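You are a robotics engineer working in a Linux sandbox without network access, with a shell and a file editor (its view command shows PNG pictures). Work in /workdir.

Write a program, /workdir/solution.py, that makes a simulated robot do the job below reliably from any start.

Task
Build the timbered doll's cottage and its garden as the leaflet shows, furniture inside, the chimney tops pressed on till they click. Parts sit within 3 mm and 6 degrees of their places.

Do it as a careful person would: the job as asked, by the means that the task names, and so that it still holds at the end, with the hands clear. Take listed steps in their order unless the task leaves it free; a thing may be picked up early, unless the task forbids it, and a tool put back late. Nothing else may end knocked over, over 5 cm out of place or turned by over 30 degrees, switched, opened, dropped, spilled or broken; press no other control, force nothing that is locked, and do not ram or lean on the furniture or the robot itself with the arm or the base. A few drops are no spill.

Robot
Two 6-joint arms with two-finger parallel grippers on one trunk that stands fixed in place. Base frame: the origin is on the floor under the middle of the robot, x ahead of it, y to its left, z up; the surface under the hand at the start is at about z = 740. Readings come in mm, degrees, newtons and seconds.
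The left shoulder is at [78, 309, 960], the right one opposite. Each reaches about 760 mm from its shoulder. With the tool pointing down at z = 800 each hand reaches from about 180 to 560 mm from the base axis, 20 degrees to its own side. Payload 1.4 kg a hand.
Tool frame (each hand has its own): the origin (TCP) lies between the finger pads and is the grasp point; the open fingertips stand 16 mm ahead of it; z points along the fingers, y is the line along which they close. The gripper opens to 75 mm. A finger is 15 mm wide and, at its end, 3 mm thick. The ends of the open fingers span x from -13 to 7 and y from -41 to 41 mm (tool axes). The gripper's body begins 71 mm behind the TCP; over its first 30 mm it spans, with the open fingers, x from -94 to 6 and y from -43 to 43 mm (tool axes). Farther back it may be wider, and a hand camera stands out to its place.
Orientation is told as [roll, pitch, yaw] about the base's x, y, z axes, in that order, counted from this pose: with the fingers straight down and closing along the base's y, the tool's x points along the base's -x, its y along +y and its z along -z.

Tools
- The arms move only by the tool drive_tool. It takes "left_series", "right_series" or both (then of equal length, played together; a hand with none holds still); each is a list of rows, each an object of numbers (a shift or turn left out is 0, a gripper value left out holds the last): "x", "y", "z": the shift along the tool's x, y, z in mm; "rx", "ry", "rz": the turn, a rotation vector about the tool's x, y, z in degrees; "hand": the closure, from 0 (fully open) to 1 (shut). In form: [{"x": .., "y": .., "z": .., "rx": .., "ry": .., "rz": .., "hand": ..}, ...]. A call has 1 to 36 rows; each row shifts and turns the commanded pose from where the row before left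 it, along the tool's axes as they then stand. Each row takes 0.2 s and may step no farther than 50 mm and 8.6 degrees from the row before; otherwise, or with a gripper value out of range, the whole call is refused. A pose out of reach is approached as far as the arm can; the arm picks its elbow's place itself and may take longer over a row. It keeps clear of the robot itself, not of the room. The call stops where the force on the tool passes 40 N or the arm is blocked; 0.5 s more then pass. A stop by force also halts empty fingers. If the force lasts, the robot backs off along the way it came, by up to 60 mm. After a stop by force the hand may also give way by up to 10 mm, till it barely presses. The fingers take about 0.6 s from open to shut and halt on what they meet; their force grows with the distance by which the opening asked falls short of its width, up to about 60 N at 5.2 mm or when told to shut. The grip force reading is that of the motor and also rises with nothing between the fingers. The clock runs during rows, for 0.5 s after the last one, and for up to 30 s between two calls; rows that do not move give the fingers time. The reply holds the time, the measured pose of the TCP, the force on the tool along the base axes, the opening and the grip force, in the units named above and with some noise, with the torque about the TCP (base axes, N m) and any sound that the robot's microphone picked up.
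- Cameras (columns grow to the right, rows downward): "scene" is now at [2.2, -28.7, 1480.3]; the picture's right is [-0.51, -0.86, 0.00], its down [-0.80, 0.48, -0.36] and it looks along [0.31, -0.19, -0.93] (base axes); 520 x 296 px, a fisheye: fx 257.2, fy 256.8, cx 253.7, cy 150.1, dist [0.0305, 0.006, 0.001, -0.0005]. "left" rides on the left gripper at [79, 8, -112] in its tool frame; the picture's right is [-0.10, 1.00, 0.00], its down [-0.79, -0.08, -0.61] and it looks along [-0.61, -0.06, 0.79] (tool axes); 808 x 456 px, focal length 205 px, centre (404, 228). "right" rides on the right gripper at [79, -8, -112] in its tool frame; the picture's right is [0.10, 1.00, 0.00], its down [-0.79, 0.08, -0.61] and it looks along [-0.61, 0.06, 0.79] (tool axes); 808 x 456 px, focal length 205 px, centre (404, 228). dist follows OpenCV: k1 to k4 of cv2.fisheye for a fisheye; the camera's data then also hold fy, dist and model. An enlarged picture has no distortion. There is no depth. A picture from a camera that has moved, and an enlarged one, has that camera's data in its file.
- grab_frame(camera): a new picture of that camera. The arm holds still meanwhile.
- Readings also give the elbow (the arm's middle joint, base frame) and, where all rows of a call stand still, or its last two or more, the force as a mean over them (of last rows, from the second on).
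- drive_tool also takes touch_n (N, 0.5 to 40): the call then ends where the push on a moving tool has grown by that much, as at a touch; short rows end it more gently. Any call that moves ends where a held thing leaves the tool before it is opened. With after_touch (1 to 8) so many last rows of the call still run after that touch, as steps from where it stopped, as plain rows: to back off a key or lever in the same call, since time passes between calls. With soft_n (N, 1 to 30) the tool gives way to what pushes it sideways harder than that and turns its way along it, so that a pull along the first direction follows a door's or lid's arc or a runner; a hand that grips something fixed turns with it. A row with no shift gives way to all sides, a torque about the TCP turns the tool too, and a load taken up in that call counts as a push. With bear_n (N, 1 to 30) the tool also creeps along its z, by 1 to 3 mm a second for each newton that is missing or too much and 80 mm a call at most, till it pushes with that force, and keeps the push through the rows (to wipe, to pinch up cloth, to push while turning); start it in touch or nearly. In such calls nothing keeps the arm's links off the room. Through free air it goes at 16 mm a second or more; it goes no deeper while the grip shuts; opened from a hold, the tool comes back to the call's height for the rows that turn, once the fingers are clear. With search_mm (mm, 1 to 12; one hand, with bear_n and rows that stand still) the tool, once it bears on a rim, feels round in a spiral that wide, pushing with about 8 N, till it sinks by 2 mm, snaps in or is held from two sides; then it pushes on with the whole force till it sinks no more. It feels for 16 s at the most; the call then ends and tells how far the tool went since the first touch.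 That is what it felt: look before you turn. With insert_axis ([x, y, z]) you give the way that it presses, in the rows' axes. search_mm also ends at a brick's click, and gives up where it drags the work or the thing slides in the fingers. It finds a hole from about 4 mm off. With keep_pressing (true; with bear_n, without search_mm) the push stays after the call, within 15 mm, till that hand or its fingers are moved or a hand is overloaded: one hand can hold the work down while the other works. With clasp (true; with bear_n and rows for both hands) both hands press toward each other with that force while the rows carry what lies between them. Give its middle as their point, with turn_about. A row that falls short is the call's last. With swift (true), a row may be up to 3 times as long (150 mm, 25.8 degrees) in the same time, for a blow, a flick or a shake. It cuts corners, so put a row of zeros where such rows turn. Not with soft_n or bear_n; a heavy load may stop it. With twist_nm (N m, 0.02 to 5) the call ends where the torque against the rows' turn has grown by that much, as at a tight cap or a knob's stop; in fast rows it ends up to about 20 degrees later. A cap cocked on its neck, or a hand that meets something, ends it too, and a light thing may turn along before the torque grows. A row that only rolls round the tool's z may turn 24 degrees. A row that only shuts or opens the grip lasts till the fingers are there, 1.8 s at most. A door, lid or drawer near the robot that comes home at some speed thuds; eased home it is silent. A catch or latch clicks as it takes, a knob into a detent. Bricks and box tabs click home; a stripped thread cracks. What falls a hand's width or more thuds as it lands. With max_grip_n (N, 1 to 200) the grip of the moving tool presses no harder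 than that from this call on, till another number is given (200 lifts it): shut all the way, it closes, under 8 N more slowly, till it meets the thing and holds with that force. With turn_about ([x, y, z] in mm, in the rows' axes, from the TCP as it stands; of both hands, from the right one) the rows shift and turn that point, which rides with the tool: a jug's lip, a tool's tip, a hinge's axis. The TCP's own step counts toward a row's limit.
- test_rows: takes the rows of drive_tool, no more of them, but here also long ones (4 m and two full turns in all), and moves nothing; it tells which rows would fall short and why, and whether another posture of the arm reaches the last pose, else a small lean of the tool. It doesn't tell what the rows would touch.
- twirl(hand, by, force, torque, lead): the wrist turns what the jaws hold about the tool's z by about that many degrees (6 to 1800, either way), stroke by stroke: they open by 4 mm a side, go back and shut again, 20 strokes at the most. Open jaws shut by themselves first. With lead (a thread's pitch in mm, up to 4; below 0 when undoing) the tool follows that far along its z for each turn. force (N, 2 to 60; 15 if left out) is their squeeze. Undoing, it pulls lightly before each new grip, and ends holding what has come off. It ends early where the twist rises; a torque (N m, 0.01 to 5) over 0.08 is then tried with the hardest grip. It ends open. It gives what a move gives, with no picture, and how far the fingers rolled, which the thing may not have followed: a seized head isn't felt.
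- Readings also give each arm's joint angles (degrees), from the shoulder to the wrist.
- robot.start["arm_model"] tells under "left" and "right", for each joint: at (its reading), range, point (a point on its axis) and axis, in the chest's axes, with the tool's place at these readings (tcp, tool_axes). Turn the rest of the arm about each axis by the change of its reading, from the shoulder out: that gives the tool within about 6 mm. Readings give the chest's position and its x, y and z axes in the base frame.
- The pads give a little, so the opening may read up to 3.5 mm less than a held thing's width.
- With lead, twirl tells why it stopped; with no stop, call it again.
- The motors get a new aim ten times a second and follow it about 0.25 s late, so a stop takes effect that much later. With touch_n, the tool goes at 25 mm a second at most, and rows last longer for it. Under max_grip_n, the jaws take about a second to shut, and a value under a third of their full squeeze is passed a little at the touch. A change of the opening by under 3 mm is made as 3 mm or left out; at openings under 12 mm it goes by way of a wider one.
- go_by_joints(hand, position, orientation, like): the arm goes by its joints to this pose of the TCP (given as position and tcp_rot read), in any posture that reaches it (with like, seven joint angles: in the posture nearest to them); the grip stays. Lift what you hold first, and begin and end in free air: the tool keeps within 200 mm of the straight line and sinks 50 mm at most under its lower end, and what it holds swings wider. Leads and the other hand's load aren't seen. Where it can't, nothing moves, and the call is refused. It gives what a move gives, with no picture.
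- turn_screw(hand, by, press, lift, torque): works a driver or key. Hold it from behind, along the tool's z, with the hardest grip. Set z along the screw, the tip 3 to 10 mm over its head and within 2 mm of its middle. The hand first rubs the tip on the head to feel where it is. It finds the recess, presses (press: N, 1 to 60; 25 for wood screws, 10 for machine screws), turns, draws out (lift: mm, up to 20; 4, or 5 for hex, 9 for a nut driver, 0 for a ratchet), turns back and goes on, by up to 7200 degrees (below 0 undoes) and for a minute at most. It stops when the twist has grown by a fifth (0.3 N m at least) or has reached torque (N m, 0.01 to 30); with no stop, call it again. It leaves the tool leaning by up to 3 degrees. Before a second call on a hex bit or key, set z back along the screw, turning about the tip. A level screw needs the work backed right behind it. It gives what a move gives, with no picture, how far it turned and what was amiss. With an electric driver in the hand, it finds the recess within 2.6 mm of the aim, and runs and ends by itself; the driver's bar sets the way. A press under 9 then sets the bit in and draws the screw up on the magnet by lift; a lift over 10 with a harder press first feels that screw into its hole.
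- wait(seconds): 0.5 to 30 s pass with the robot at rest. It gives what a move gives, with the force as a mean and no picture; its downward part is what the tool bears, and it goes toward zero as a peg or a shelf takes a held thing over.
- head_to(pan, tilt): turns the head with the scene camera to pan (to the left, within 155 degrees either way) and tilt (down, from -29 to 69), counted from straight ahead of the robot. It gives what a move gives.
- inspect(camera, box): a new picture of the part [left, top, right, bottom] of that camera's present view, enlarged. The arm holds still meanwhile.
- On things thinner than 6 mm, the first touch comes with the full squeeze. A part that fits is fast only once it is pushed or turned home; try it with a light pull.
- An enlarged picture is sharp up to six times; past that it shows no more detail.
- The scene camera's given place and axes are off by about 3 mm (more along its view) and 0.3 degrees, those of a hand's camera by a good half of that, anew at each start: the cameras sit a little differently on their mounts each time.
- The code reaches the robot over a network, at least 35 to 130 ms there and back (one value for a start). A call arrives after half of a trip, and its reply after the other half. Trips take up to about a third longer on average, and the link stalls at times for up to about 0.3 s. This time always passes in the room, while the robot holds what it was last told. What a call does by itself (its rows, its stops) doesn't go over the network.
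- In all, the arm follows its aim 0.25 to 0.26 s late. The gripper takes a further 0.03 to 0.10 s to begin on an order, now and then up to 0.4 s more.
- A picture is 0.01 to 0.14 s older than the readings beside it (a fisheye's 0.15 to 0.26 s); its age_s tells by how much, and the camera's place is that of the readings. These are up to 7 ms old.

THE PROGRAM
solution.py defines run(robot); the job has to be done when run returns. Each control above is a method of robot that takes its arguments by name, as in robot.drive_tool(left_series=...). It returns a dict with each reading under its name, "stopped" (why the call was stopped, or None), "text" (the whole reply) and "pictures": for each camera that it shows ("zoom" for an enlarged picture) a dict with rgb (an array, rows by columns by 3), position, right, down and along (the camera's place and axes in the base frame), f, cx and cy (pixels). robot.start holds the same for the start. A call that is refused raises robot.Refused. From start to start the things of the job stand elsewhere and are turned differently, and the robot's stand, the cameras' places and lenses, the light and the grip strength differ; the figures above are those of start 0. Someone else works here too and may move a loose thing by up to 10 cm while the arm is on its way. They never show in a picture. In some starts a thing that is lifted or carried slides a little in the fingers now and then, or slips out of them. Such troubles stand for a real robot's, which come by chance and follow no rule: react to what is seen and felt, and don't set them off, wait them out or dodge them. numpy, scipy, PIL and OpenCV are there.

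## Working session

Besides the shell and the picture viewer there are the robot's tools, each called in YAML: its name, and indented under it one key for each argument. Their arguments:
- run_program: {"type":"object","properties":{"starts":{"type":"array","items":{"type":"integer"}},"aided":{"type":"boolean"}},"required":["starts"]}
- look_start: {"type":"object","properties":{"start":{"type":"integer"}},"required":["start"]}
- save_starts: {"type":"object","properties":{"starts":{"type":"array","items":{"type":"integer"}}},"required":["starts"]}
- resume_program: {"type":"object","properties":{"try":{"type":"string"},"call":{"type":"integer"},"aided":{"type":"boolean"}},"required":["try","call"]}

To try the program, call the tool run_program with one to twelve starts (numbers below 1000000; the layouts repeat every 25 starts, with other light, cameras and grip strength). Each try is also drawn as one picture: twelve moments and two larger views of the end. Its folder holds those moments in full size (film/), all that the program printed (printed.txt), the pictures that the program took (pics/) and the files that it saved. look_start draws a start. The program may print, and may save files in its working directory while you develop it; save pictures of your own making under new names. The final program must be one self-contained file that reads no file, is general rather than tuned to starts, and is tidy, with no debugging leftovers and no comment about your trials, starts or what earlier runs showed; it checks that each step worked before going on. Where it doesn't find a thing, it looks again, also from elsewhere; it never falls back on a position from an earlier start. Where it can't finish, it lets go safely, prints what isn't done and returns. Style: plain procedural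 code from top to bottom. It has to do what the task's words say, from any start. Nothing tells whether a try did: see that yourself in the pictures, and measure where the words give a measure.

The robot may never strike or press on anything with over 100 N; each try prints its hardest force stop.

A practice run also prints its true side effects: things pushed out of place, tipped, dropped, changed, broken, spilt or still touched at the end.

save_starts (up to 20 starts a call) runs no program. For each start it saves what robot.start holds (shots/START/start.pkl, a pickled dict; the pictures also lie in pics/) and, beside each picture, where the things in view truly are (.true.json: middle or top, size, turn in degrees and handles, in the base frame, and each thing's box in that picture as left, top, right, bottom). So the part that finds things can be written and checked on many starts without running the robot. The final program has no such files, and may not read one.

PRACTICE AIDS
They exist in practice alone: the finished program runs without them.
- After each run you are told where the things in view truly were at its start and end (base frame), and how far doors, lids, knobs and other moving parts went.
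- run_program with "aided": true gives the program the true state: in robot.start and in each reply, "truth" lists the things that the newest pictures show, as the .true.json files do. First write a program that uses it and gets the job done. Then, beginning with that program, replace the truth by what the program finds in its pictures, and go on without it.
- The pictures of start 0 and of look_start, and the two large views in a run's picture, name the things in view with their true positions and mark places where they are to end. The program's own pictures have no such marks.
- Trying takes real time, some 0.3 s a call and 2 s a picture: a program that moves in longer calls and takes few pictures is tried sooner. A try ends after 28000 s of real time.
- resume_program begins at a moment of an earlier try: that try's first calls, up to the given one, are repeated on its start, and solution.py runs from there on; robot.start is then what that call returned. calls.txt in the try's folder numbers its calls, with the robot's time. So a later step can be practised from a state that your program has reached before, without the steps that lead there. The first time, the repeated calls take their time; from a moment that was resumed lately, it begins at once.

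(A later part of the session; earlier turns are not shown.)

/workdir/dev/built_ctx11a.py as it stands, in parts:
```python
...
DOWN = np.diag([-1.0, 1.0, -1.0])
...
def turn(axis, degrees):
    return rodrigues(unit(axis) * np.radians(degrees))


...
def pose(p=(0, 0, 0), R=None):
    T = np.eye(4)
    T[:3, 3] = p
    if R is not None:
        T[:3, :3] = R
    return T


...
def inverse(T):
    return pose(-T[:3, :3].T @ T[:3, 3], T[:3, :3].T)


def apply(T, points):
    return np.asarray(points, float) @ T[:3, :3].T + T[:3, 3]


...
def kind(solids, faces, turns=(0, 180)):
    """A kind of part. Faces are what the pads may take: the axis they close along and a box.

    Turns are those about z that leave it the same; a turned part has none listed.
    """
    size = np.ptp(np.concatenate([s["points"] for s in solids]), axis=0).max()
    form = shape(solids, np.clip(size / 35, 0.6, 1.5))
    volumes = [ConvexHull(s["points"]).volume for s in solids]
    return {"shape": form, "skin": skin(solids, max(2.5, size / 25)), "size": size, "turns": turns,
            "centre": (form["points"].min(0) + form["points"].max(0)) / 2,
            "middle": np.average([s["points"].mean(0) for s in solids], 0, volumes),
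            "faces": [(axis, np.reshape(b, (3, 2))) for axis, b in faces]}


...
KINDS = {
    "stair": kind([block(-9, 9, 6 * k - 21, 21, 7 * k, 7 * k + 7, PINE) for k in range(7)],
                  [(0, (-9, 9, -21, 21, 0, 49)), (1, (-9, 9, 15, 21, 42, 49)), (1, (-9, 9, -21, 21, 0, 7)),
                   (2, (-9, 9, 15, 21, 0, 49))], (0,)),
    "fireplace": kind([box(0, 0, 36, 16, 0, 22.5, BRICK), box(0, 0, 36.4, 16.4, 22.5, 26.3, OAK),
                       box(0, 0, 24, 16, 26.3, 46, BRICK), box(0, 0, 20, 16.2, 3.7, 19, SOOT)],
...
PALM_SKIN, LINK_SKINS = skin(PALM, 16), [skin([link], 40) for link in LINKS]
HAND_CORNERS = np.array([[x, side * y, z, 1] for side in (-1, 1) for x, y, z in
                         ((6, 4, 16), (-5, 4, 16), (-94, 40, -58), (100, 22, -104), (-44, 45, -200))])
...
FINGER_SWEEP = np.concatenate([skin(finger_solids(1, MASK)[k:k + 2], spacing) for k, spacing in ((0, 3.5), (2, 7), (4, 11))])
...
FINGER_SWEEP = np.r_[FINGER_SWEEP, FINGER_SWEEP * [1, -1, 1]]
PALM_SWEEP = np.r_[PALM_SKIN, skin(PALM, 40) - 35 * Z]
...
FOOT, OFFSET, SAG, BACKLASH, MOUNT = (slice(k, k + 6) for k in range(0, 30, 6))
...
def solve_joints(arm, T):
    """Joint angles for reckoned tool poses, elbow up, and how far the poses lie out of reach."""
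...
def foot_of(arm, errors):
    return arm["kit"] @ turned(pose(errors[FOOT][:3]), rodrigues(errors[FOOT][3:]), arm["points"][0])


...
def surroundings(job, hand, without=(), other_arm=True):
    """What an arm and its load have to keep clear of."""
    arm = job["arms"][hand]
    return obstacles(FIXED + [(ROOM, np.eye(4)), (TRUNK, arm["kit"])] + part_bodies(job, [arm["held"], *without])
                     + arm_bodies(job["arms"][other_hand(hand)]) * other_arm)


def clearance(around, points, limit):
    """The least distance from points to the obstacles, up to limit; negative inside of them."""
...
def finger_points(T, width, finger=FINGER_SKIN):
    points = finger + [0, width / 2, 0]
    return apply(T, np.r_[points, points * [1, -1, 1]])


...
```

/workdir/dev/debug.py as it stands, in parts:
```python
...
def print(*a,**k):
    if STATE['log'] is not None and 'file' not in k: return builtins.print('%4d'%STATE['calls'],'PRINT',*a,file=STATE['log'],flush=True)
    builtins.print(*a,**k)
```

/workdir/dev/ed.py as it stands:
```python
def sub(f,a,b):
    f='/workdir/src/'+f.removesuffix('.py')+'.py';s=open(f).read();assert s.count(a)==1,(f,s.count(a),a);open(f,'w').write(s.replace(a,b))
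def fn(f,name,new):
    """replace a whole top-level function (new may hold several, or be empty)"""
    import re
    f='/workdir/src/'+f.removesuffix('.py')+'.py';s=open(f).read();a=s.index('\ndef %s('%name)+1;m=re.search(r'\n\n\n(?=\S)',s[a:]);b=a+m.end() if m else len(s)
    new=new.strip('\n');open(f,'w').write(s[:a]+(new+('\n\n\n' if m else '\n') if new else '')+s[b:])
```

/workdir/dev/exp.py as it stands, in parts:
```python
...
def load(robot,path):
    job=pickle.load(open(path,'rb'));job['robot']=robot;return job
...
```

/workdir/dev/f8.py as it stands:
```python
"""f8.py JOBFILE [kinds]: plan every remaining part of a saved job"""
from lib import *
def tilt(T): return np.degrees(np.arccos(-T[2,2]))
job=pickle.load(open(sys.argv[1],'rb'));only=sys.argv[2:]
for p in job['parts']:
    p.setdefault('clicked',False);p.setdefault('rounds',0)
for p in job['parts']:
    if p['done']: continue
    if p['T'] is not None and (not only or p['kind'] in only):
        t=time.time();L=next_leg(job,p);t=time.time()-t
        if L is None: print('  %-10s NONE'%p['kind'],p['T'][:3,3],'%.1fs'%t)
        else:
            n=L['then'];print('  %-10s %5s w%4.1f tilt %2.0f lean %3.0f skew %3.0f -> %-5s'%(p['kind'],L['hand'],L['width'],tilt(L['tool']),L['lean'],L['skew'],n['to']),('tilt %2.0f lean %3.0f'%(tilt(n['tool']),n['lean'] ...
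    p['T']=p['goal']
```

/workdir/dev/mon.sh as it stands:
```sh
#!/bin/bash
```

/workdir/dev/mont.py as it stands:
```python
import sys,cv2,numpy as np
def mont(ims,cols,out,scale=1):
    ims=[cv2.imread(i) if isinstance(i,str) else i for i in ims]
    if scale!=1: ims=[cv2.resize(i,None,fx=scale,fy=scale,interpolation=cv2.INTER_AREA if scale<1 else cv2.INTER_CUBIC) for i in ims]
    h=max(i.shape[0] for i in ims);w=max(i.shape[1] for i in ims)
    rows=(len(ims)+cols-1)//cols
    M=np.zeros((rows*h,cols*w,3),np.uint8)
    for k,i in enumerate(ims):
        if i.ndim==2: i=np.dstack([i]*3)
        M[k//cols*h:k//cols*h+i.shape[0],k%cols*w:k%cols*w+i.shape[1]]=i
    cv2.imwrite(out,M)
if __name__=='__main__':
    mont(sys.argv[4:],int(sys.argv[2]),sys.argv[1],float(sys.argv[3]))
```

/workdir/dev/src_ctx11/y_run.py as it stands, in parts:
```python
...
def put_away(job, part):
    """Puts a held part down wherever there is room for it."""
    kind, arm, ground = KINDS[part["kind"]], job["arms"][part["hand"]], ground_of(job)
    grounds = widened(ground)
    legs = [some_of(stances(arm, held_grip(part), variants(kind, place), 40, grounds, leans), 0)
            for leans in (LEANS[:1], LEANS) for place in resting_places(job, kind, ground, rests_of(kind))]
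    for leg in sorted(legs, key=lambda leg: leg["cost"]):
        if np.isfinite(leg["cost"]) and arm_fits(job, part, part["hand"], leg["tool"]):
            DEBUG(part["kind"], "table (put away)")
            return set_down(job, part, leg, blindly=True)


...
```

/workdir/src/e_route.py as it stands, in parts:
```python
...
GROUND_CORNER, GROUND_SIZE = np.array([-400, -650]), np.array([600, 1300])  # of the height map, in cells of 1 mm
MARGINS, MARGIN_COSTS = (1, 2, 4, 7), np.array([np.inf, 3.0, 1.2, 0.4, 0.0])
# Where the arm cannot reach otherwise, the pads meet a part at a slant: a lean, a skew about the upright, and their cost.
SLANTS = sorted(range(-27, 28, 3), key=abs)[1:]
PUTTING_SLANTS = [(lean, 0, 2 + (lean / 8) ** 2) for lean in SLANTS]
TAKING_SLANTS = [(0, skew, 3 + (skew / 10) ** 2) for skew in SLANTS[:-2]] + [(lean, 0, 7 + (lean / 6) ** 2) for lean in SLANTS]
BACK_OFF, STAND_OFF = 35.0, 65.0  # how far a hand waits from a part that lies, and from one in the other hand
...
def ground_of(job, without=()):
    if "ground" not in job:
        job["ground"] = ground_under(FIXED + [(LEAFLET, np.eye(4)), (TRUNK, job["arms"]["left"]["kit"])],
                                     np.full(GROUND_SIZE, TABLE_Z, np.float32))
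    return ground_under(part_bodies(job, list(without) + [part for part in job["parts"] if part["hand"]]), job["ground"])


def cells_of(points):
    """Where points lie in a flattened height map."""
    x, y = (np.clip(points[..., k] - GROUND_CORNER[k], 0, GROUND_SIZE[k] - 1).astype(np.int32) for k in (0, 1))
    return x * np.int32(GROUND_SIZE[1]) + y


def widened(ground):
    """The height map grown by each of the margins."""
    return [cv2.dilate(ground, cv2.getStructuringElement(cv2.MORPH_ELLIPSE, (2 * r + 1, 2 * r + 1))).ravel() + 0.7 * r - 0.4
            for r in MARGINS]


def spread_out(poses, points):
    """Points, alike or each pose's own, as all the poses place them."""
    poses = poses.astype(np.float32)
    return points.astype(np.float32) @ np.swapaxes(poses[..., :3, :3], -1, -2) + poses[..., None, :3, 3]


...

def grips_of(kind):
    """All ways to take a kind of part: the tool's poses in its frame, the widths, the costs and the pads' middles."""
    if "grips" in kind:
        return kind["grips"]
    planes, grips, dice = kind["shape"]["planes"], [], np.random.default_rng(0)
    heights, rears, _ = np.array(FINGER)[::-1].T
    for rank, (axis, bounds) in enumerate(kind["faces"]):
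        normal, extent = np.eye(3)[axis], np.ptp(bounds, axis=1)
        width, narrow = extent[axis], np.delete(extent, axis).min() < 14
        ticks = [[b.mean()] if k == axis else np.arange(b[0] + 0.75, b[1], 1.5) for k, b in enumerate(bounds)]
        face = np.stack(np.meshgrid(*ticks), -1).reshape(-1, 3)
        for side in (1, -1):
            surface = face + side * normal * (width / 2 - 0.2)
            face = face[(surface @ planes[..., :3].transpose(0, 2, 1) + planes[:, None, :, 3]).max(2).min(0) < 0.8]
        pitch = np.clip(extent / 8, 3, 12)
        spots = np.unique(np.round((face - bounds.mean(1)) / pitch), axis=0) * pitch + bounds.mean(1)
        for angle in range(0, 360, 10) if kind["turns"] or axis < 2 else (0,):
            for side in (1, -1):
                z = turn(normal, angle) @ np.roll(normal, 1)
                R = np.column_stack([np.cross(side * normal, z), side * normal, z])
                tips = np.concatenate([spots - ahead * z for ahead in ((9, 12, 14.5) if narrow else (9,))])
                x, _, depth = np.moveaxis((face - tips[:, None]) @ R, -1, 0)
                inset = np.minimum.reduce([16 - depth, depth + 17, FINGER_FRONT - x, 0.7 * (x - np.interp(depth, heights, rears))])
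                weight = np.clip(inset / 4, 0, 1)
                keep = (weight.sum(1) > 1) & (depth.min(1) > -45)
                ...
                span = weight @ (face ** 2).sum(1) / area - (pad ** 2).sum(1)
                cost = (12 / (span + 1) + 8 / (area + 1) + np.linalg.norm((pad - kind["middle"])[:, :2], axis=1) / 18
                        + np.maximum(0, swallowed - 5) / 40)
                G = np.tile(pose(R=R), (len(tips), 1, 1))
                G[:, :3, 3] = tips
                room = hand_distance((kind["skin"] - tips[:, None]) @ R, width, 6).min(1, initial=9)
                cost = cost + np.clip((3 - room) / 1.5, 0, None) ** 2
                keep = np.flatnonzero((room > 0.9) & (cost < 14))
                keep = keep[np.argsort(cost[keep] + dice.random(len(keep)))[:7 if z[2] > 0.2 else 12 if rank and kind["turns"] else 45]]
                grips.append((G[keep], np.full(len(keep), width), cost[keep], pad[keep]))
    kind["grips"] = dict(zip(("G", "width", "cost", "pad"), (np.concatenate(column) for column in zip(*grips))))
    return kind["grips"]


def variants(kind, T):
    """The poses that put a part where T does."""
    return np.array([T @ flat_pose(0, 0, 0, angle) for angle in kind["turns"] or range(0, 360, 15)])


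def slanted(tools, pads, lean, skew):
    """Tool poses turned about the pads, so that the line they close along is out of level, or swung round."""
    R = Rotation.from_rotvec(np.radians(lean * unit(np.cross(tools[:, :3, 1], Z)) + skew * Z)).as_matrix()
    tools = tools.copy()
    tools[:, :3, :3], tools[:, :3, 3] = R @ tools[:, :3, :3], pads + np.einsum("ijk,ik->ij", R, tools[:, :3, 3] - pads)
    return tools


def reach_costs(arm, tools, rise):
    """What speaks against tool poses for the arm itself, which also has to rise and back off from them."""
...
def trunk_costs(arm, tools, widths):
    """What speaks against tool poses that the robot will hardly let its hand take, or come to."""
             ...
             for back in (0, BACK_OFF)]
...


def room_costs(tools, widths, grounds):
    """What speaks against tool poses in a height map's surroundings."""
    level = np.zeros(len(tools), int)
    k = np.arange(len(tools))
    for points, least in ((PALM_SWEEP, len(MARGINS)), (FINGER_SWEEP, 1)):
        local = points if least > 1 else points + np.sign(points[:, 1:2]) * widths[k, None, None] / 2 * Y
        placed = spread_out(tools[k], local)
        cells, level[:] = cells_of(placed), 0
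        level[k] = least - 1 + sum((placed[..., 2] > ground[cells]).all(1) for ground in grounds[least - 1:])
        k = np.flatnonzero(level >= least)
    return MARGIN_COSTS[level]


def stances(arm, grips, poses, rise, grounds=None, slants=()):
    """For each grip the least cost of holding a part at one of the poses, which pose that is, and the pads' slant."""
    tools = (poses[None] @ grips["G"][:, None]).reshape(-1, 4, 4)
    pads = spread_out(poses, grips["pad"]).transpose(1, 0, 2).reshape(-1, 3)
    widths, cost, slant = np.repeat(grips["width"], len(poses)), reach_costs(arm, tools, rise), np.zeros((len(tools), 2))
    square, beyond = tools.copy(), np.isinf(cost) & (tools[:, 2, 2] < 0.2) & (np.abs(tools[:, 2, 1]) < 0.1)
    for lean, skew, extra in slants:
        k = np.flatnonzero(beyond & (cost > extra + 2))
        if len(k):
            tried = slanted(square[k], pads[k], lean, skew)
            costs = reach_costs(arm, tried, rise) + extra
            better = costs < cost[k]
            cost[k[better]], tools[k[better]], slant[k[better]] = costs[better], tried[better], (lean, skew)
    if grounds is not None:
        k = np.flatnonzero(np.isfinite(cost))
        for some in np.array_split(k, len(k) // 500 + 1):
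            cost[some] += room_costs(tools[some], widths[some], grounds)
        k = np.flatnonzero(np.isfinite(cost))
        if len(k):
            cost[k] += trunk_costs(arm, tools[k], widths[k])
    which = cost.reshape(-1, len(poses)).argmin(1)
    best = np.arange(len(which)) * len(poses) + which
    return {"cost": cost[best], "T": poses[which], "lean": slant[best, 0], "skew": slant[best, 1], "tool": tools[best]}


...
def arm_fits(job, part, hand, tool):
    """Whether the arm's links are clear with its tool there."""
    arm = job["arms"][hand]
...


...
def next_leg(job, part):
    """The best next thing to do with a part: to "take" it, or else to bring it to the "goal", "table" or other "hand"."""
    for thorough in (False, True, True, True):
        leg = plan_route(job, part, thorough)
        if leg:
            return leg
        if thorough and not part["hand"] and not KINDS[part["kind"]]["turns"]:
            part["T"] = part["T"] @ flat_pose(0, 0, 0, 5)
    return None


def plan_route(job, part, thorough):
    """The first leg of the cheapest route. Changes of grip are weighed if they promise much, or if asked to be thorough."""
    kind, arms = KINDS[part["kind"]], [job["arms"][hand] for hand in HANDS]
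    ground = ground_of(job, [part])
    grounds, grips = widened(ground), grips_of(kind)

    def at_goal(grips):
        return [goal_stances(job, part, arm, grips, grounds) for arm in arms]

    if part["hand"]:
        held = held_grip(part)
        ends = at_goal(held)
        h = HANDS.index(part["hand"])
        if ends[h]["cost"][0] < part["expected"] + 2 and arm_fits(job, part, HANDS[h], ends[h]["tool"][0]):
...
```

```bash
cd /workdir && cat > dev/t.py <<'E'
import lib
from lib import *
def tilt(T): return np.degrees(np.arccos(-T[2,2]))
job=pickle.load(open('runs/040_start12/job103.pkl','rb'))
part=job['parts'][0];kind=KINDS['stair'];grips=grips_of(kind);ground=ground_of(job,[part]);grounds=widened(ground);arm=job['arms']['left']
print(arm['errors'][OFFSET],(arm['kit']@[0,0,0,1]))
for x in (70,82,95,128):
 for flip in (0,180):
  for yaw in (0,-26):
    row=[]
    for t in range(20,75,5):
        T=pose((x,297,6),turn(Z,yaw)@turn(Y,-t)@DOWN@turn(Z,flip))
        q,beyond=solve_joints(arm,inverse(foot_of(arm,arm['errors']))@T[None]);q=q-arm['errors'][OFFSET]
        low=(T[2]@HAND_CORNERS.T).min()
        row.append('%d:%s/%d'%(t,'%.0f'%q[0,2] if beyond[0]<0 else '-',low))
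    print(x,flip,yaw,' '.join(row))
E
python3 dev/t.py
```

```text
[-0.36 -0.22  1.26 -0.34 -1.21 -0.95] [-595.72  -26.08 -751.91    1.  ]
70 0 0 20:-/-11 25:-/-11 30:41/-10 35:56/-10 40:66/-10 45:74/-9 50:81/-8 55:87/-16 60:91/-28 65:95/-40 70:98/-52
70 0 -26 20:-/-11 25:-/-11 30:31/-10 35:48/-10 40:59/-10 45:67/-9 50:74/-8 55:80/-16 60:84/-28 65:88/-40 70:91/-52
70 180 0 20:67/-10 25:75/-10 30:82/-10 35:88/-9 40:92/-9 45:96/-19 50:98/-28 55:100/-37 60:100/-46 65:100/-54 70:98/-62
70 180 -26 20:59/-10 25:67/-10 30:73/-10 35:78/-9 40:83/-9 45:86/-19 50:89/-28 55:91/-37 60:91/-46 65:91/-54 70:90/-62
82 0 0 20:-/-11 25:-/-11 30:27/-10 35:48/-10 40:60/-10 45:69/-9 50:76/-8 55:82/-16 60:87/-28 65:91/-40 70:94/-52
82 0 -26 20:-/-11 25:-/-11 30:-/-10 35:38/-10 40:52/-10 45:61/-9 50:69/-8 55:75/-16 60:80/-28 65:84/-40 70:86/-52
82 180 0 20:61/-10 25:70/-10 30:77/-10 35:83/-9 40:88/-9 45:91/-19 50:94/-28 55:96/-37 60:96/-46 65:96/-54 70:95/-62
82 180 -26 20:51/-10 25:60/-10 30:68/-10 35:73/-9 40:78/-9 45:82/-19 50:85/-28 55:86/-37 60:87/-46 65:87/-54 70:86/-62
95 0 0 20:-/-11 25:-/-11 30:-/-10 35:36/-10 40:52/-10 45:63/-9 50:71/-8 55:77/-16 60:82/-28 65:86/-40 70:89/-52
95 0 -26 20:-/-11 25:-/-11 30:-/-10 35:-/-10 40:42/-10 45:54/-9 50:62/-8 55:69/-16 60:74/-28 65:79/-40 70:82/-52
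95 180 0 20:54/-10 25:64/-10 30:72/-10 35:78/-9 40:83/-9 45:87/-19 50:90/-28 55:91/-37 60:92/-46 65:92/-54 70:90/-62
95 180 -26 20:42/-10 25:53/-10 30:61/-10 35:68/-9 40:73/-9 45:77/-19 50:80/-28 55:82/-37 60:83/-46 65:83/-54 70:82/-62
128 0 0 20:-/-11 25:-/-11 30:-/-10 35:-/-10 40:-/-10 45:41/-9 50:53/-8 55:62/-16 60:68/-28 65:73/-40 70:77/-52
128 0 -26 20:-/-11 25:-/-11 30:-/-10 35:-/-10 40:-/-10 45:16/-9 50:41/-8 55:51/-16 60:59/-28 65:64/-40 70:68/-52
128 180 0 20:14/-10 25:43/-10 30:55/-10 35:63/-9 40:69/-9 45:74/-19 50:77/-28 55:80/-37 60:81/-46 65:80/-54 70:79/-62
128 180 -26 20:-/-10 25:-/-10 30:39/-10 35:49/-9 40:56/-9 45:62/-19 50:66/-28 55:68/-37 60:70/-46 65:70/-54 70:69/-62
```

```bash
cd /workdir && cat > dev/t.py <<'E'
import lib,inspect
from lib import *
def tilt(T): return np.degrees(np.arccos(-T[2,2]))
job=pickle.load(open('runs/040_start12/job103.pkl','rb'))
src=open('src/e_route.py').read();a=src.index('def grips_of');b=src.index('def variants')
exec(src[a:b].replace('[:7 if z[2] > 0.2 else 12 if rank and kind["turns"] else 45]','[:200]').replace('range(0, 360, 10)','range(0, 360, 5)'))
kind=KINDS['stair'];kind['faces']=[(1,np.reshape((-9,9,6*k-21,21,7*k,7*k+7),(3,2))) for k in range(7)]
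part=job['parts'][0];t0=time.time();grips=grips_of(kind);print(len(grips['G']),time.time()-t0)
ground=ground_of(job,[part]);grounds=widened(ground);arm=job['arms']['left']
for sk in range(-30,31,5):
    tools=part['T']@grips['G'];pads=apply(part['T'],grips['pad'])
    k=np.flatnonzero((tools[:,2,2]<0.2)&(np.abs(tools[:,2,1])<.1))
    t=slanted(tools[k],pads[k],0,sk);c=reach_costs(arm,t,25);f=np.isfinite(c)
    if f.any():
        r=room_costs(t[f],grips['width'][k][f],grounds);ok=np.isfinite(r)
        tot=(c[f]+r+grips['cost'][k][f])
        print(sk,f.sum(),ok.sum(),sorted({(int(round(tilt(T))),w) for T,w in zip(t[f],grips['width'][k][f])}))
        for i in np.argsort(tot)[:3]:
            if ok[i]: print('     tilt %.0f w %.0f reach %.1f room %.1f grip %.1f'%(tilt(t[f][i]),grips['width'][k][f][i],c[f][i],r[i],grips['cost'][k][f][i]),t[f][i][:3,3],arm_fits(job,part,'left',t[f][i]))
E
python3 dev/t.py
```

```text
11822 5.883476257324219
-25 15 0 [(50, np.int64(42)), (55, np.int64(42))]
-20 52 0 [(45, np.int64(42)), (50, np.int64(42)), (55, np.int64(42))]
-15 81 0 [(45, np.int64(42)), (50, np.int64(42)), (55, np.int64(42))]
-10 110 0 [(40, np.int64(42)), (45, np.int64(42)), (50, np.int64(42)), (55, np.int64(42))]
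-5 116 0 [(40, np.int64(42)), (45, np.int64(42)), (50, np.int64(42)), (55, np.int64(42))]
0 119 0 [(35, np.int64(42)), (40, np.int64(42)), (45, np.int64(42)), (50, np.int64(42)), (55, np.int64(42))]
5 136 0 [(35, np.int64(42)), (40, np.int64(42)), (45, np.int64(42)), (50, np.int64(42)), (55, np.int64(42))]
10 149 0 [(35, np.int64(42)), (40, np.int64(42)), (45, np.int64(42)), (50, np.int64(42)), (55, np.int64(42))]
15 151 0 [(35, np.int64(42)), (40, np.int64(42)), (45, np.int64(42)), (50, np.int64(42)), (55, np.int64(42))]
20 151 0 [(35, np.int64(42)), (40, np.int64(42)), (45, np.int64(42)), (50, np.int64(42)), (55, np.int64(42))]
25 151 0 [(35, np.int64(42)), (40, np.int64(42)), (45, np.int64(42)), (50, np.int64(42)), (55, np.int64(42))]
30 151 0 [(35, np.int64(42)), (40, np.int64(42)), (45, np.int64(42)), (50, np.int64(42)), (55, np.int64(42))]
```

```bash
cd /workdir && cat > dev/t.py <<'E'
import lib,inspect
from lib import *
def tilt(T): return np.degrees(np.arccos(-T[2,2]))
job=pickle.load(open('runs/040_start12/job103.pkl','rb'))
src=open('src/e_route.py').read();a=src.index('def grips_of');b=src.index('def variants')
exec(src[a:b].replace('[:7 if z[2] > 0.2 else 12 if rank and kind["turns"] else 45]','[:200]').replace('range(0, 360, 10)','range(0, 360, 5)'))
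kind=KINDS['stair'];kind['faces']=[(1,np.reshape((-9,9,6*k-21,21,7*k,7*k+7),(3,2))) for k in (0,6)]
part=job['parts'][0];t0=time.time();grips=grips_of(kind);print(len(grips['G']),time.time()-t0)
arm=job['arms']['left']
for without in ([],[job['parts'][2]]):
 ground=ground_of(job,[part]+without);grounds=widened(ground)
 around=surroundings(job,'left',[part]+without,other_arm=False)
 for sk in range(-30,31,5):
    tools=part['T']@grips['G'];pads=apply(part['T'],grips['pad'])
    k=np.flatnonzero((tools[:,2,2]<0.2)&(np.abs(tools[:,2,1])<.1))
    t=slanted(tools[k],pads[k],0,sk);c=reach_costs(arm,t,25);f=np.isfinite(c)
    if f.any():
        r=room_costs(t[f],grips['width'][k][f],grounds);ok=np.isfinite(r)
        tot=(c[f]+r+grips['cost'][k][f])
        fc=np.array([[clearance(around,finger_points(T,w+6),20),clearance(around,apply(T,PALM_SKIN),20)] for T,w in zip(t[f],grips['width'][k][f])])
        i=np.minimum(fc[:,0],fc[:,1]-4).argmax()
        print(sk,f.sum(),ok.sum(),'best clearance',fc[i],'tilt %.0f'%tilt(t[f][i]),t[f][i][:3,3])
        for i in np.argsort(tot)[:1]:
            if ok[i]: print('     tilt %.0f w %.0f reach %.1f room %.1f grip %.1f'%(tilt(t[f][i]),grips['width'][k][f][i],c[f][i],r[i],grips['cost'][k][f][i]),t[f][i][:3,3],arm_fits(job,part,'left',t[f][i]))
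E
python3 dev/t.py
```

```text
9404 1.6049396991729736
-25 15 0 best clearance [-0.34 11.89] tilt 50 [ 72.65 306.    15.31]
-20 52 0 best clearance [-0.99  4.68] tilt 50 [ 71.87 305.31  15.31]
-15 81 0 best clearance [-1.5   4.28] tilt 50 [ 75.04 301.6   16.69]
-10 110 0 best clearance [-0.99 18.56] tilt 40 [ 71.96 302.72  17.09]
-5 116 0 best clearance [-1.02 13.39] tilt 40 [ 76.66 298.98  20.08]
0 119 0 best clearance [-0.89  4.62] tilt 45 [ 77.15 298.15  17.46]
5 136 0 best clearance [-1.11  2.46] tilt 45 [ 76.93 297.64  17.46]
10 149 0 best clearance [-1.62  2.06] tilt 35 [ 79.94 296.2   10.34]
15 151 0 best clearance [0.47 0.89] tilt 35 [ 79.86 295.88  13.34]
20 151 0 best clearance [-1.64  1.71] tilt 45 [ 78.59 295.61  15.34]
25 151 0 best clearance [5.88 4.06] tilt 35 [ 79.76 295.14  16.34]
30 151 0 best clearance [7.65 3.52] tilt 35 [ 79.77 294.82  16.34]
-25 15 0 best clearance [ 0.16 11.89] tilt 50 [ 72.65 306.    15.31]
-20 52 3 best clearance [3.15 6.09] tilt 50 [ 73.96 303.16  18.3 ]
     tilt 50 w 42 reach 1.1 room 0.4 grip 4.5 [ 76.4 301.5  18.3] True
-15 81 11 best clearance [ 3.43 19.39] tilt 45 [ 74.06 302.03  19.24]
     tilt 45 w 42 reach 1.1 room 1.2 grip 3.4 [ 78.07 299.53  17.46] True
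-10 110 19 best clearance [ 3.75 18.91] tilt 40 [ 76.95 299.42  20.08]
     tilt 45 w 42 reach 0.9 room 1.2 grip 2.7 [ 79.49 297.93  15.34] True
-5 116 22 best clearance [ 4.48 13.86] tilt 40 [ 79.75 297.28  15.87]
     tilt 45 w 42 reach 0.8 room 1.2 grip 1.8 [ 79.23 297.55  12.34] True
0 119 3 best clearance [5.73 8.95] tilt 40 [ 79.57 296.95  15.87]
     tilt 40 w 42 reach 0.8 room 0.4 grip 1.8 [ 79.57 296.96  12.87] True
5 136 0 best clearance [2.52 5.6 ] tilt 40 [ 79.44 296.68   9.87]
10 149 0 best clearance [2.59 3.58] tilt 35 [ 79.94 296.2   10.34]
15 151 0 best clearance [2.59 0.91] tilt 35 [ 79.88 295.95  10.34]
20 151 0 best clearance [8.53 1.71] tilt 45 [ 78.59 295.61  15.34]
25 151 0 best clearance [2.59 4.13] tilt 35 [ 79.82 295.43  10.34]
30 151 0 best clearance [8.59 3.52] tilt 35 [ 79.77 294.82  16.34]
```

look_start:
  start: 12

```text
clock: 0.0
left_position: [330.1, 217.2, 969.2]
left_tcp_rot: [0.1, -0.2, -0.1]
left_force: [-0.2, -0.7, 1.0]
left_moment: [-0.01, -0.01, 0.0]
left_gripper_width: 75.0
left_grasp_force: 0.1
left_joint angles: [14.9, 11.4, 0.0, 94.4, 74.1, 90.2, 14.8]
left_elbow: [129.9, 280.9, 1218.9]
right_position: [284.6, -428.2, 966.6]
right_tcp_rot: [-0.6, 0.2, -0.1]
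right_force: [-0.5, 0.0, 0.1]
right_moment: [-0.01, -0.04, 0.03]
right_gripper_width: 75.0
right_grasp_force: 0.0
right_joint angles: [-25.2, 5.6, 0.0, 101.8, 72.6, 90.6, -25.1]
right_elbow: [101.1, -319.2, 1223.0]
chest position: [0.3, 0.0, 960.0]
chest axes: [[1.0, 0.0, 0.0], [0.0, 1.0, 0.0], [0.0, 0.0, 1.0]]
head pan, tilt: [18.9, 51.5]
pictures: runs/051_start12/pics/000_scene.png, runs/051_start12/pics/000_right.png, runs/051_start12/pics/000_left.png
```

View /workdir/runs/051_start12/pics/000_scene.png

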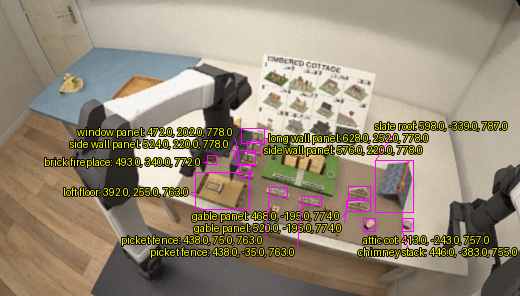

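```bash
cd /workdir && python3 - <<'E'
import json,glob,pickle
OFF=pickle.load(open('dev/OFF.pkl','rb'))
for s in range(20):
    seen={}
    for f in glob.glob('/workdir/shots/%d/**/*.true.json'%s,recursive=True):
        for t in json.load(open(f))['things']:
            if any(k in t['name'] for k in('stair','fireplace','cot','roof','chimney st')): seen[t['name']]=t
    print(s,' | '.join('%s %d,%d,%d t%d'%(n[:9],t['centre'][0]-OFF[s][0],t['centre'][1]-OFF[s][1],t['centre'][2]-749,t['tilt']) for n,t in sorted(seen.items())))
E
```

```text
0 attic cot -263,-331,6 t20 | brick fir -80,384,23 t0 | chimney s -204,-359,15 t0 | slate roo 5,-250,39 t0 | stair fli -190,406,15 t0
1 attic cot -252,-371,8 t0 | brick fir -4,371,23 t0 | chimney s -173,-154,15 t0 | slate roo -6,-386,34 t5 | stair fli -125,367,24 t0
2 attic cot -220,-156,8 t0 | brick fir 59,326,23 t0 | chimney s -245,-202,15 t0 | slate roo -155,-362,34 t5 | stair fli -123,323,24 t0
3 attic cot -151,-132,8 t0 | brick fir 18,387,23 t0 | chimney s -180,-218,15 t0 | slate roo 0,-369,39 t0 | stair fli -240,13,24 t0
4 attic cot -99,-298,8 t0 | brick fir -48,403,14 t0 | chimney s -252,-93,15 t0 | slate roo 21,-335,39 t0 | stair fli 13,407,21 t16
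5 attic cot -57,-367,8 t0 | brick fir -19,272,23 t0 | chimney s -173,-336,15 t0 | slate roo 5,-250,39 t0 | stair fli 18,356,24 t0
6 attic cot -258,-309,7 t27 | brick fir -129,388,23 t0 | chimney s -102,-377,15 t0 | slate roo 43,-316,39 t0 | stair fli 37,340,24 t0
7 attic cot -88,-376,8 t0 | brick fir -231,96,23 t0 | chimney s -187,-360,15 t0 | slate roo 26,-313,34 t5 | stair fli -70,378,24 t0
8 attic cot -233,-262,8 t0 | brick fir -105,259,23 t0 | chimney s -230,-418,6 t73 | slate roo -16,-348,34 t5 | stair fli -135,376,24 t0
9 attic cot -154,-368,8 t0 | brick fir 97,240,-1 t90 | chimney s -242,-253,15 t0 | slate roo 42,-327,34 t5 | stair fli 65,342,24 t0
10 attic cot -237,-290,8 t0 | brick fir -115,350,23 t0 | chimney s -223,-159,15 t0 | slate roo 5,-250,39 t0 | stair fli 20,381,24 t0
11 attic cot -200,-400,5 t18 | brick fir 60,373,23 t0 | chimney s -168,-321,15 t0 | slate roo 5,-250,39 t0 | stair fli -173,410,20 t14
12 attic cot -181,-263,8 t0 | brick fir -101,320,23 t0 | chimney s -148,-403,6 t0 | slate roo 3,-359,38 t5 | stair fli 100,286,0 t90
13 attic cot -155,-287,8 t0 | brick fir -232,125,23 t0 | chimney s -161,-183,15 t0 | slate roo -28,-368,39 t0 | stair fli -108,410,20 t14
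14 attic cot -111,-312,8 t0 | brick fir 30,358,23 t0 | chimney s -212,-270,15 t0 | slate roo -10,-361,39 t0 | stair fli -255,115,24 t0
15 attic cot -172,-335,8 t0 | brick fir -201,370,23 t0 | chimney s -171,-149,15 t0 | slate roo 68,-304,39 t6 | stair fli -44,241,24 t0
16 attic cot -227,-255,8 t0 | brick fir -37,365,23 t0 | chimney s -138,-313,15 t0 | slate roo 5,-250,39 t0 | stair fli -167,351,24 t0
17 attic cot -274,-210,1 t90 | brick fir -183,342,23 t0 | chimney s -211,-99,15 t0 | slate roo 52,-334,34 t5 | stair fli -46,407,21 t19
18 attic cot -144,-370,8 t0 | brick fir -181,340,23 t0 | chimney s -221,-382,15 t0 | slate roo 39,-287,39 t0 | stair fli -26,384,24 t0
19 attic cot -187,-269,8 t0 | brick fir -207,159,23 t0 | chimney s -131,-346,15 t0 | slate roo 16,-351,39 t0 | stair fli -118,299,24 t0
```

```bash
cd /workdir && cat > dev/t.py <<'E'
import lib,inspect
from lib import *
def tilt(T): return np.degrees(np.arccos(-T[2,2]))
job=pickle.load(open('runs/040_start12/job103.pkl','rb'))
src=open('src/e_route.py').read();a=src.index('def grips_of');b=src.index('def variants')
exec(src[a:b].replace('[:7 if z[2] > 0.2 else 12 if rank and kind["turns"] else 45]','[:200]').replace('range(0, 360, 10)','range(0, 360, 5)'))
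kind=KINDS['stair'];kind['faces']=[(1,np.reshape((-9,9,6*k-21,21,7*k,7*k+7),(3,2))) for k in (0,6)]
part=job['parts'][0];t0=time.time();grips=grips_of(kind);print(len(grips['G']),time.time()-t0)
arm=job['arms']['left']
around=surroundings(job,'left',[part],other_arm=False)
names={}
for sk in range(15,50,3):
    tools=part['T']@grips['G'];pads=apply(part['T'],grips['pad'])
    k=np.flatnonzero((tools[:,2,2]<0.2)&(np.abs(tools[:,2,1])<.1))
    t=slanted(tools[k],pads[k],0,sk);c=reach_costs(arm,t,25);f=np.isfinite(c)
    if f.any():
        fc=np.array([[clearance(around,finger_points(T,w+9),20),clearance(around,apply(T,PALM_SWEEP),20)] for T,w in zip(t[f],grips['width'][k][f])])
        for i in np.argsort(-np.minimum(fc[:,0],fc[:,1]-2))[:2]:
            T=t[f][i];P=apply(T,PALM_SWEEP);d=[clearance(around,p[None],30) for p in P];j=np.argmin(d)
            print(sk,f.sum(),'clearance',fc[i],'tilt %.0f'%tilt(T),T[:3,3],'grip %.1f reach %.1f'%(grips['cost'][k][f][i],c[f][i]),'palm pt',PALM_SWEEP[j],P[j])
E
python3 dev/t.py
```

```text
9404 1.7029047012329102
15 151 clearance [0.18 0.89] tilt 35 [ 79.86 295.88  13.34] grip 1.8 reach 0.9 palm pt [ 102.     -5.75 -114.38] [-67.51 319.36  48.72]
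15 151 clearance [0.25 0.81] tilt 35 [ 79.83 295.77  16.34] grip 2.7 reach 1.0 palm pt [ 102.     -5.75 -114.38] [-67.54 319.25  51.72]
18 151 clearance [2.23 1.05] tilt 35 [ 74.03 297.49  20.86] grip 8.4 reach 0.7 palm pt [ 102.     -5.75 -102.  ] [-67.35 312.22  46.08]
18 151 clearance [-0.77  0.86] tilt 35 [ 73.93 297.2   17.86] grip 3.4 reach 0.7 palm pt [ 102.     -5.75 -102.  ] [-67.45 311.92  43.08]
21 151 clearance [0.44 0.98] tilt 35 [ 75.3  296.63  18.81] grip 3.5 reach 0.7 palm pt [ 102.     11.5  -106.12] [-67.42 321.32  47.44]
21 151 clearance [-0.19  0.93] tilt 35 [ 75.25 296.46  15.81] grip 2.3 reach 0.7 palm pt [ 102.     11.5  -106.12] [-67.47 321.15  44.44]
24 151 clearance [5.54 2.67] tilt 35 [ 79.76 295.2   16.34] grip 2.7 reach 0.8 palm pt [ 102.     -5.75 -114.38] [-69.46 295.33  51.72]
24 151 clearance [3.33 2.49] tilt 35 [ 79.8  295.38  13.34] grip 1.8 reach 0.8 palm pt [  7. -44. -61.] [ 37.42 252.97  59.3 ]
27 151 clearance [4.86 3.68] tilt 35 [ 79.8  295.21  13.34] grip 1.8 reach 0.8 palm pt [ 102.     11.5  -106.12] [-64.72 304.85  41.97]
27 151 clearance [6.54 3.64] tilt 35 [ 79.76 295.01  16.34] grip 2.7 reach 0.8 palm pt [ 102.     11.5  -106.12] [-64.76 304.65  44.97]
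30 151 clearance [7.73 3.52] tilt 35 [ 79.77 294.82  16.34] grip 2.7 reach 0.8 palm pt [ 102.     11.5  -106.12] [-65.06 296.88  44.97]
30 151 clearance [5.59 3.5 ] tilt 35 [ 79.81 295.04  13.34] grip 1.8 reach 0.8 palm pt [ 102.     11.5  -106.12] [-65.02 297.1   41.97]
33 151 clearance [2.59 4.51] tilt 35 [ 79.84 295.02  10.34] grip 1.4 reach 0.8 palm pt [ 102.   23. -102.] [-63.89 301.2   35.6 ]
33 151 clearance [5.59 4.48] tilt 35 [ 79.82 294.87  13.34] grip 1.8 reach 0.8 palm pt [ 102.   23. -102.] [-63.92 301.05  38.6 ]
36 151 clearance [8.59 5.86] tilt 35 [ 79.81 294.43  16.34] grip 2.7 reach 0.9 palm pt [  7.    14.67 -61.  ] [ 37.27 301.97  62.37]
36 151 clearance [10.39  5.55] tilt 35 [ 78.17 294.51  18.8 ] grip 3.6 reach 0.8 palm pt [ 102.   23. -102.] [-65.69 293.16  44.06]
39 151 clearance [7.54 9.4 ] tilt 35 [ 74.13 295.18  20.86] grip 8.4 reach 0.7 palm pt [  7.    14.67 -61.  ] [ 31.24 300.47  66.88]
39 151 clearance [9.96 9.33] tilt 35 [ 76.92 294.71  20.85] grip 5.3 reach 0.8 palm pt [  7.    14.67 -61.  ] [ 34.03 300.    66.88]
42 151 clearance [8.75 9.28] tilt 35 [ 76.98 294.45  20.85] grip 5.3 reach 0.9 palm pt [  7.    14.67 -61.  ] [ 33.88 297.5   66.88]
42 151 clearance [6.45 9.29] tilt 35 [ 74.21 294.86  20.86] grip 8.4 reach 0.7 palm pt [  7.    14.67 -61.  ] [ 31.11 297.9   66.88]
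45 148 clearance [7.59 7.21] tilt 35 [ 77.06 294.2   20.85] grip 5.3 reach 1.0 palm pt [ 102.     -5.75 -114.38] [-62.3  240.85  56.23]
45 148 clearance [6.07 6.12] tilt 35 [ 77.04 293.93  17.85] grip 2.9 reach 0.9 palm pt [  70.  -23. -102.] [-25.22 234.93  61.38]
48 143 clearance [4.75 6.35] tilt 35 [ 74.42 294.23  20.86] grip 8.4 reach 0.9 palm pt [ 102.     -5.75 -114.38] [-61.95 233.65  56.23]
48 143 clearance [4.16 5.56] tilt 35 [ 75.71 293.82  18.81] grip 3.5 reach 1.0 palm pt [  70.  -23. -102.] [-23.32 229.55  62.33]
```

```bash
cd /workdir && cat > dev/t.py <<'E'
import sys;sys.path.insert(0,'/workdir/dev')
from ed import *
sub('e_route','''def grips_of(kind):
    """All ways to take a kind of part: the tool's poses in its frame, the widths, the costs and the pads' middles."""
    if "grips" in kind:
        return kind["grips"]
''','''def grips_of(kind, finely=False):
    """All ways to take a kind of part: the tool's poses in its frame, the widths, the costs and the pads' middles."""
    if finely in kind["grips"]:
        return kind["grips"][finely]
''')
sub('e_route','for angle in range(0, 360, 10) if','for angle in range(0, 360, 5 if finely else 10) if')
sub('e_route','''                keep = keep[np.argsort(cost[keep] + dice.random(len(keep)))[:7 if z[2] > 0.2 else 12 if rank and kind["turns"] else 45]]
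''','''                most = 45 if finely else 7 if z[2] > 0.2 else 12 if rank and kind["turns"] else 45
                keep = keep[np.argsort(cost[keep] + dice.random(len(keep)))[:most]]
''')
sub('e_route','''    kind["grips"] = dict(zip(("G", "width", "cost", "pad"), (np.concatenate(column) for column in zip(*grips))))
    return kind["grips"]''','''    kind["grips"][finely] = dict(zip(("G", "width", "cost", "pad"), (np.concatenate(column) for column in zip(*grips))))
    return kind["grips"][finely]''')
sub('b_kit','"size": size, "turns": turns,','"size": size, "turns": turns, "grips": {},')
sub('e_route','''MARGINS, MARGIN_COSTS = (1, 2, 4, 7), np.array([np.inf, 3.0, 1.2, 0.4, 0.0])
''','''MARGINS = (1, 2, 4, 7)
FINGER_COSTS, PALM_COSTS = np.array([[np.inf, 3.0, 1.2, 0.4, 0.0], [np.inf, np.inf, 40.0, 20.0, 0.0]])  # by the margins kept
''')
fn('e_route','room_costs','''def room_costs(tools, widths, grounds):
    """What speaks against tool poses in a height map's surroundings."""
    def margins_kept(tools, points):
        placed = spread_out(tools, points)
        cells = cells_of(placed)
        return sum((placed[..., 2] > ground[cells]).all(1) for ground in grounds)

    cost = PALM_COSTS[margins_kept(tools, PALM_SWEEP)]
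    k = np.flatnonzero(np.isfinite(cost))
    cost[k] += FINGER_COSTS[margins_kept(tools[k], FINGER_SWEEP + np.sign(FINGER_SWEEP[:, 1:2]) * widths[k, None, None] / 2 * Y)]
    return cost
''')
sub('e_route','''    for thorough in (False, True, True, True):
        leg = plan_route(job, part, thorough)
        if leg:
            return leg
        if thorough and''','''    for thorough, finely in ((False, False), (True, False), (True, False), (True, True)):
        leg = plan_route(job, part, grips_of(KINDS[part["kind"]], finely), thorough)
        if leg:
            return leg
        if thorough and''')
sub('e_route','def plan_route(job, part, thorough):','def plan_route(job, part, grips, thorough):')
sub('e_route','    grounds, grips = widened(ground), grips_of(kind)\n','    grounds = widened(ground)\n')
sub('e_route','for skew in SLANTS[:-2]]','for skew in SLANTS]')
E
python3 dev/t.py; python3 dev/f8.py runs/040_start12/job103.pkl stair
```

```text
  stair      NONE [ 78.92 297.3   -0.03] 4.9s
```

```bash
cd /workdir && cat > dev/t.py <<'E'
import lib,inspect
from lib import *
def tilt(T): return np.degrees(np.arccos(-T[2,2]))
job=pickle.load(open('runs/040_start12/job103.pkl','rb'))
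kind=KINDS['stair'];part=job['parts'][0];t0=time.time();grips=grips_of(kind,True);print(len(grips['G']),time.time()-t0)
arm=job['arms']['left'];grounds=widened(ground_of(job,[part]))
a=stances(arm,grips,variants(kind,part['T']),25,None,TAKING_SLANTS);k=np.flatnonzero(np.isfinite(a['cost']))
print(len(k),np.unique(a['skew'][k],return_counts=True),np.unique(a['lean'][k],return_counts=True))
for sk in (21,24,27):
    tools=part['T']@grips['G'];pads=apply(part['T'],grips['pad'])
    k=np.flatnonzero((tools[:,2,2]<0.2)&(np.abs(tools[:,2,1])<.1))
    t=slanted(tools[k],pads[k],0,sk);c=reach_costs(arm,t,25);f=np.isfinite(c)
    r=room_costs(t[f],grips['width'][k][f],grounds);print(sk,f.sum(),r[np.isfinite(r)])
E
python3 dev/t.py
```

```text
19932 3.197843313217163
333 (array([-24., -21.,   0.,   3.,   6.,   9.,  12.]), array([ 14,   4, 298,   5,   5,   6,   1])) (array([-27., -24., -21., -18.,   0.,  12.,  15.,  21.,  24.,  27.]), array([19, 29, 26, 15, 90, 13,  5, 72, 54, 10]))
21 72 []
24 72 [40.4 40.4]
27 72 [40.4]
```

```bash
cd /workdir && cp src/e_route.py /tmp/e_route_prev.py && cat > dev/t.py <<'E'
import sys;sys.path.insert(0,'/workdir/dev')
from ed import *
fn('e_route','stances','''def stances(arm, grips, poses, rise, grounds=None, slants=()):
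    """For each grip the least cost of holding a part at one of the poses, which pose that is, and the pads' slant."""
    square = (poses[None] @ grips["G"][:, None]).reshape(-1, 4, 4)
    pads, widths = spread_out(poses, grips["pad"]).transpose(1, 0, 2).reshape(-1, 3), np.repeat(grips["width"], len(poses))
    tools, cost, slant = square.copy(), np.full(len(square), np.inf), np.zeros((len(square), 2))
    k = np.flatnonzero(square[:, 2, 2] < 0.2)
    for lean, skew, extra in [(0, 0, 0), *slants]:
        k = k[(cost[k] > extra + 4) & (np.abs(square[k, 2, 1]) < (0.1 if extra else 0.55))]
        if len(k):
            tried = slanted(square[k], pads[k], lean, skew)
            costs = reach_costs(arm, tried, rise) + extra
            if grounds is not None:
                hopeful = np.flatnonzero(costs < cost[k])
                for some in np.array_split(hopeful, len(hopeful) // 500 + 1):
                    costs[some] += room_costs(tried[some], widths[k[some]], grounds)
                hopeful = np.flatnonzero(costs < cost[k])
                if len(hopeful):
                    costs[hopeful] += trunk_costs(arm, tried[hopeful], widths[k[hopeful]])
            better = costs < cost[k]
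            cost[k[better]], tools[k[better]], slant[k[better]] = costs[better], tried[better], (lean, skew)
    which = cost.reshape(-1, len(poses)).argmin(1)
    best = np.arange(len(which)) * len(poses) + which
    return {"cost": cost[best], "T": poses[which], "lean": slant[best, 0], "skew": slant[best, 1], "tool": tools[best]}
''')
E
python3 dev/t.py; (python3 dev/f8.py runs/050_start0/job289.pkl > /tmp/a.txt 2>&1 &  python3 dev/f8.py runs/040_start12/job103.pkl > /tmp/c.txt 2>&1; wait); cut -c1-105 /tmp/a.txt; echo; cut -c1-105 /tmp/c.txt
```

```text
  long wall   left w 4.0 tilt 70 lean   0 skew  15 -> goal  tilt 72 lean  24 total 33.5 (3.8 17.9) 2.1s [
  side wall  right w 4.0 tilt 50 lean   0 skew  -9 -> goal  tilt 50 lean   0 total 8.5 (1.0 2.2) 1.4s [-7
  side wall   left w 4.0 tilt 50 lean   0 skew   3 -> goal  tilt 50 lean   0 total 7.8 (1.0 2.2) 0.4s [-1
  door        left w 4.0 tilt 60 lean   0 skew  12 -> goal  tilt 60 lean   0 total 13.7 (1.2 5.4) 0.9s [-
  window      left w 4.0 tilt 50 lean   0 skew   0 -> goal  tilt 52 lean  15 total 12.6 (1.3 9.9) 1.2s [-
  window      left w 4.0 tilt 60 lean   0 skew   0 -> goal  tilt 60 lean   0 total 6.8 (1.4 4.0) 0.8s [-1
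  loft       right w 5.0 tilt 40 lean   0 skew   0 -> goal  tilt 40 lean   0 total 2.4 (0.6 1.1) 1.8s [-2
  cot        right w20.0 tilt 19 lean   0 skew   0 -> table tilt  0 lean   0 total 16.1 (1.1 -inf) 0.8s [
  gable      right w 4.0 tilt 40 lean   0 skew   0 -> goal  tilt 40 lean   0 total 3.8 (1.6 1.3) 0.9s [-1
  gable      right w 4.0 tilt 30 lean   0 skew   0 -> goal  tilt 30 lean   0 total 1.2 (0.4 0.5) 0.6s [ -
  roof       right w10.0 tilt 40 lean   0 skew   0 -> goal  tilt 40 lean   0 total 10.5 (8.7 1.1) 1.4s [ 
  chimney    right w34.0 tilt 40 lean   0 skew   0 -> goal  tilt 40 lean   0 total 2.7 (0.9 1.1) 0.8s [-2
  pot        right w12.0 tilt 11 lean   0 skew   0 -> goal  tilt 80 lean   0 total 10.0 (3.4 6.1) 0.6s [-
  pot        right w12.0 tilt 17 lean   0 skew   0 -> goal  tilt 70 lean   0 total 9.2 (3.0 5.6) 0.5s [-1
  barrel     right w21.2 tilt 30 lean   0 skew   0 -> goal  tilt 30 lean   0 total 3.9 (2.1 1.4) 2.3s [-2
  tree       right w 7.0 tilt  6 lean   0 skew   0 -> table tilt 16 lean   0 total 15.5 (3.0 -inf) 1.2s [
  fence      right w 4.0 tilt 20 lean   0 skew   0 -> goal  tilt 20 lean   0 total 1.5 (0.9 0.5) 1.6s [-1
  fence      right w 4.0 tilt  0 lean   0 skew   0 -> goal  tilt  0 lean   0 total 1.1 (0.8 0.3) 1.1s [-1

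  stair       left w42.0 tilt 35 lean   0 skew  24 -> hand                   total 70.3 (1.7 -inf) 4.8s [
  fireplace   left w16.0 tilt 40 lean   0 skew   0 -> goal  tilt 40 lean   0 total 4.4 (1.0 2.9) 1.3s [-1
  long wall   left w 4.0 tilt 60 lean   0 skew  21 -> goal  tilt 62 lean  18 total 25.2 (2.1 12.8) 1.2s [
  side wall   left w 4.0 tilt 50 lean   0 skew   0 -> goal  tilt 50 lean   0 total 5.0 (1.3 2.8) 1.3s [-7
  side wall   left w 4.0 tilt 30 lean   0 skew   3 -> goal  tilt 30 lean   0 total 5.5 (0.8 0.6) 0.5s [-1
  door        left w 4.0 tilt 40 lean   0 skew  -9 -> goal  tilt 40 lean   0 total 8.2 (0.3 3.1) 0.9s [-1
  window      left w 4.0 tilt 50 lean   0 skew   0 -> goal  tilt 50 lean   0 total 7.0 (1.2 4.3) 1.1s [-7
  window      left w 4.0 tilt 30 lean   0 skew   0 -> goal  tilt 30 lean   0 total 3.3 (0.4 2.6) 0.7s [-1
  loft        left w 5.0 tilt 40 lean   0 skew   0 -> goal  tilt 40 lean   0 total 2.4 (0.6 1.2) 1.7s [-2
  cot        right w 2.4 tilt 50 lean   0 skew   0 -> goal  tilt 50 lean   0 total 10.1 (6.6 2.5) 1.0s [-
  gable       left w 4.0 tilt 50 lean   0 skew   0 -> goal  tilt 50 lean   0 total 5.2 (1.8 2.2) 0.8s [-1
  gable      right w 4.0 tilt 30 lean   0 skew   0 -> goal  tilt 30 lean   0 total 2.8 (1.7 0.7) 0.6s [ -
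  roof       right w 8.0 tilt 67 lean   0 skew   0 -> goal  tilt 70 lean   0 total 9.5 (2.6 5.2) 1.2s [  
  chimney    right w34.0 tilt 50 lean   0 skew   0 -> goal  tilt 50 lean   0 total 4.7 (1.2 2.2) 0.7s [-1
  pot         left w12.0 tilt 15 lean   0 skew   0 -> goal  tilt 90 lean   0 total 14.5 (3.0 8.1) 1.2s [-
  pot        right w12.0 tilt 38 lean   0 skew   0 -> goal  tilt 50 lean   0 total 8.4 (3.2 3.4) 0.7s [-2
  barrel     right w21.2 tilt 30 lean   0 skew   0 -> goal  tilt 30 lean   0 total 3.3 (2.1 0.8) 1.2s [-1
  tree        left w 7.0 tilt 14 lean   0 skew   0 -> table tilt 15 lean   0 total 13.8 (2.1 -inf) 2.0s [
  fence       left w 4.0 tilt 10 lean   0 skew   0 -> goal  tilt 10 lean   0 total 1.0 (0.8 0.1) 1.4s [-1
  fence      right w 4.0 tilt 20 lean   0 skew   0 -> goal  tilt 20 lean   0 total 1.2 (0.9 0.2) 1.1s [-1
```

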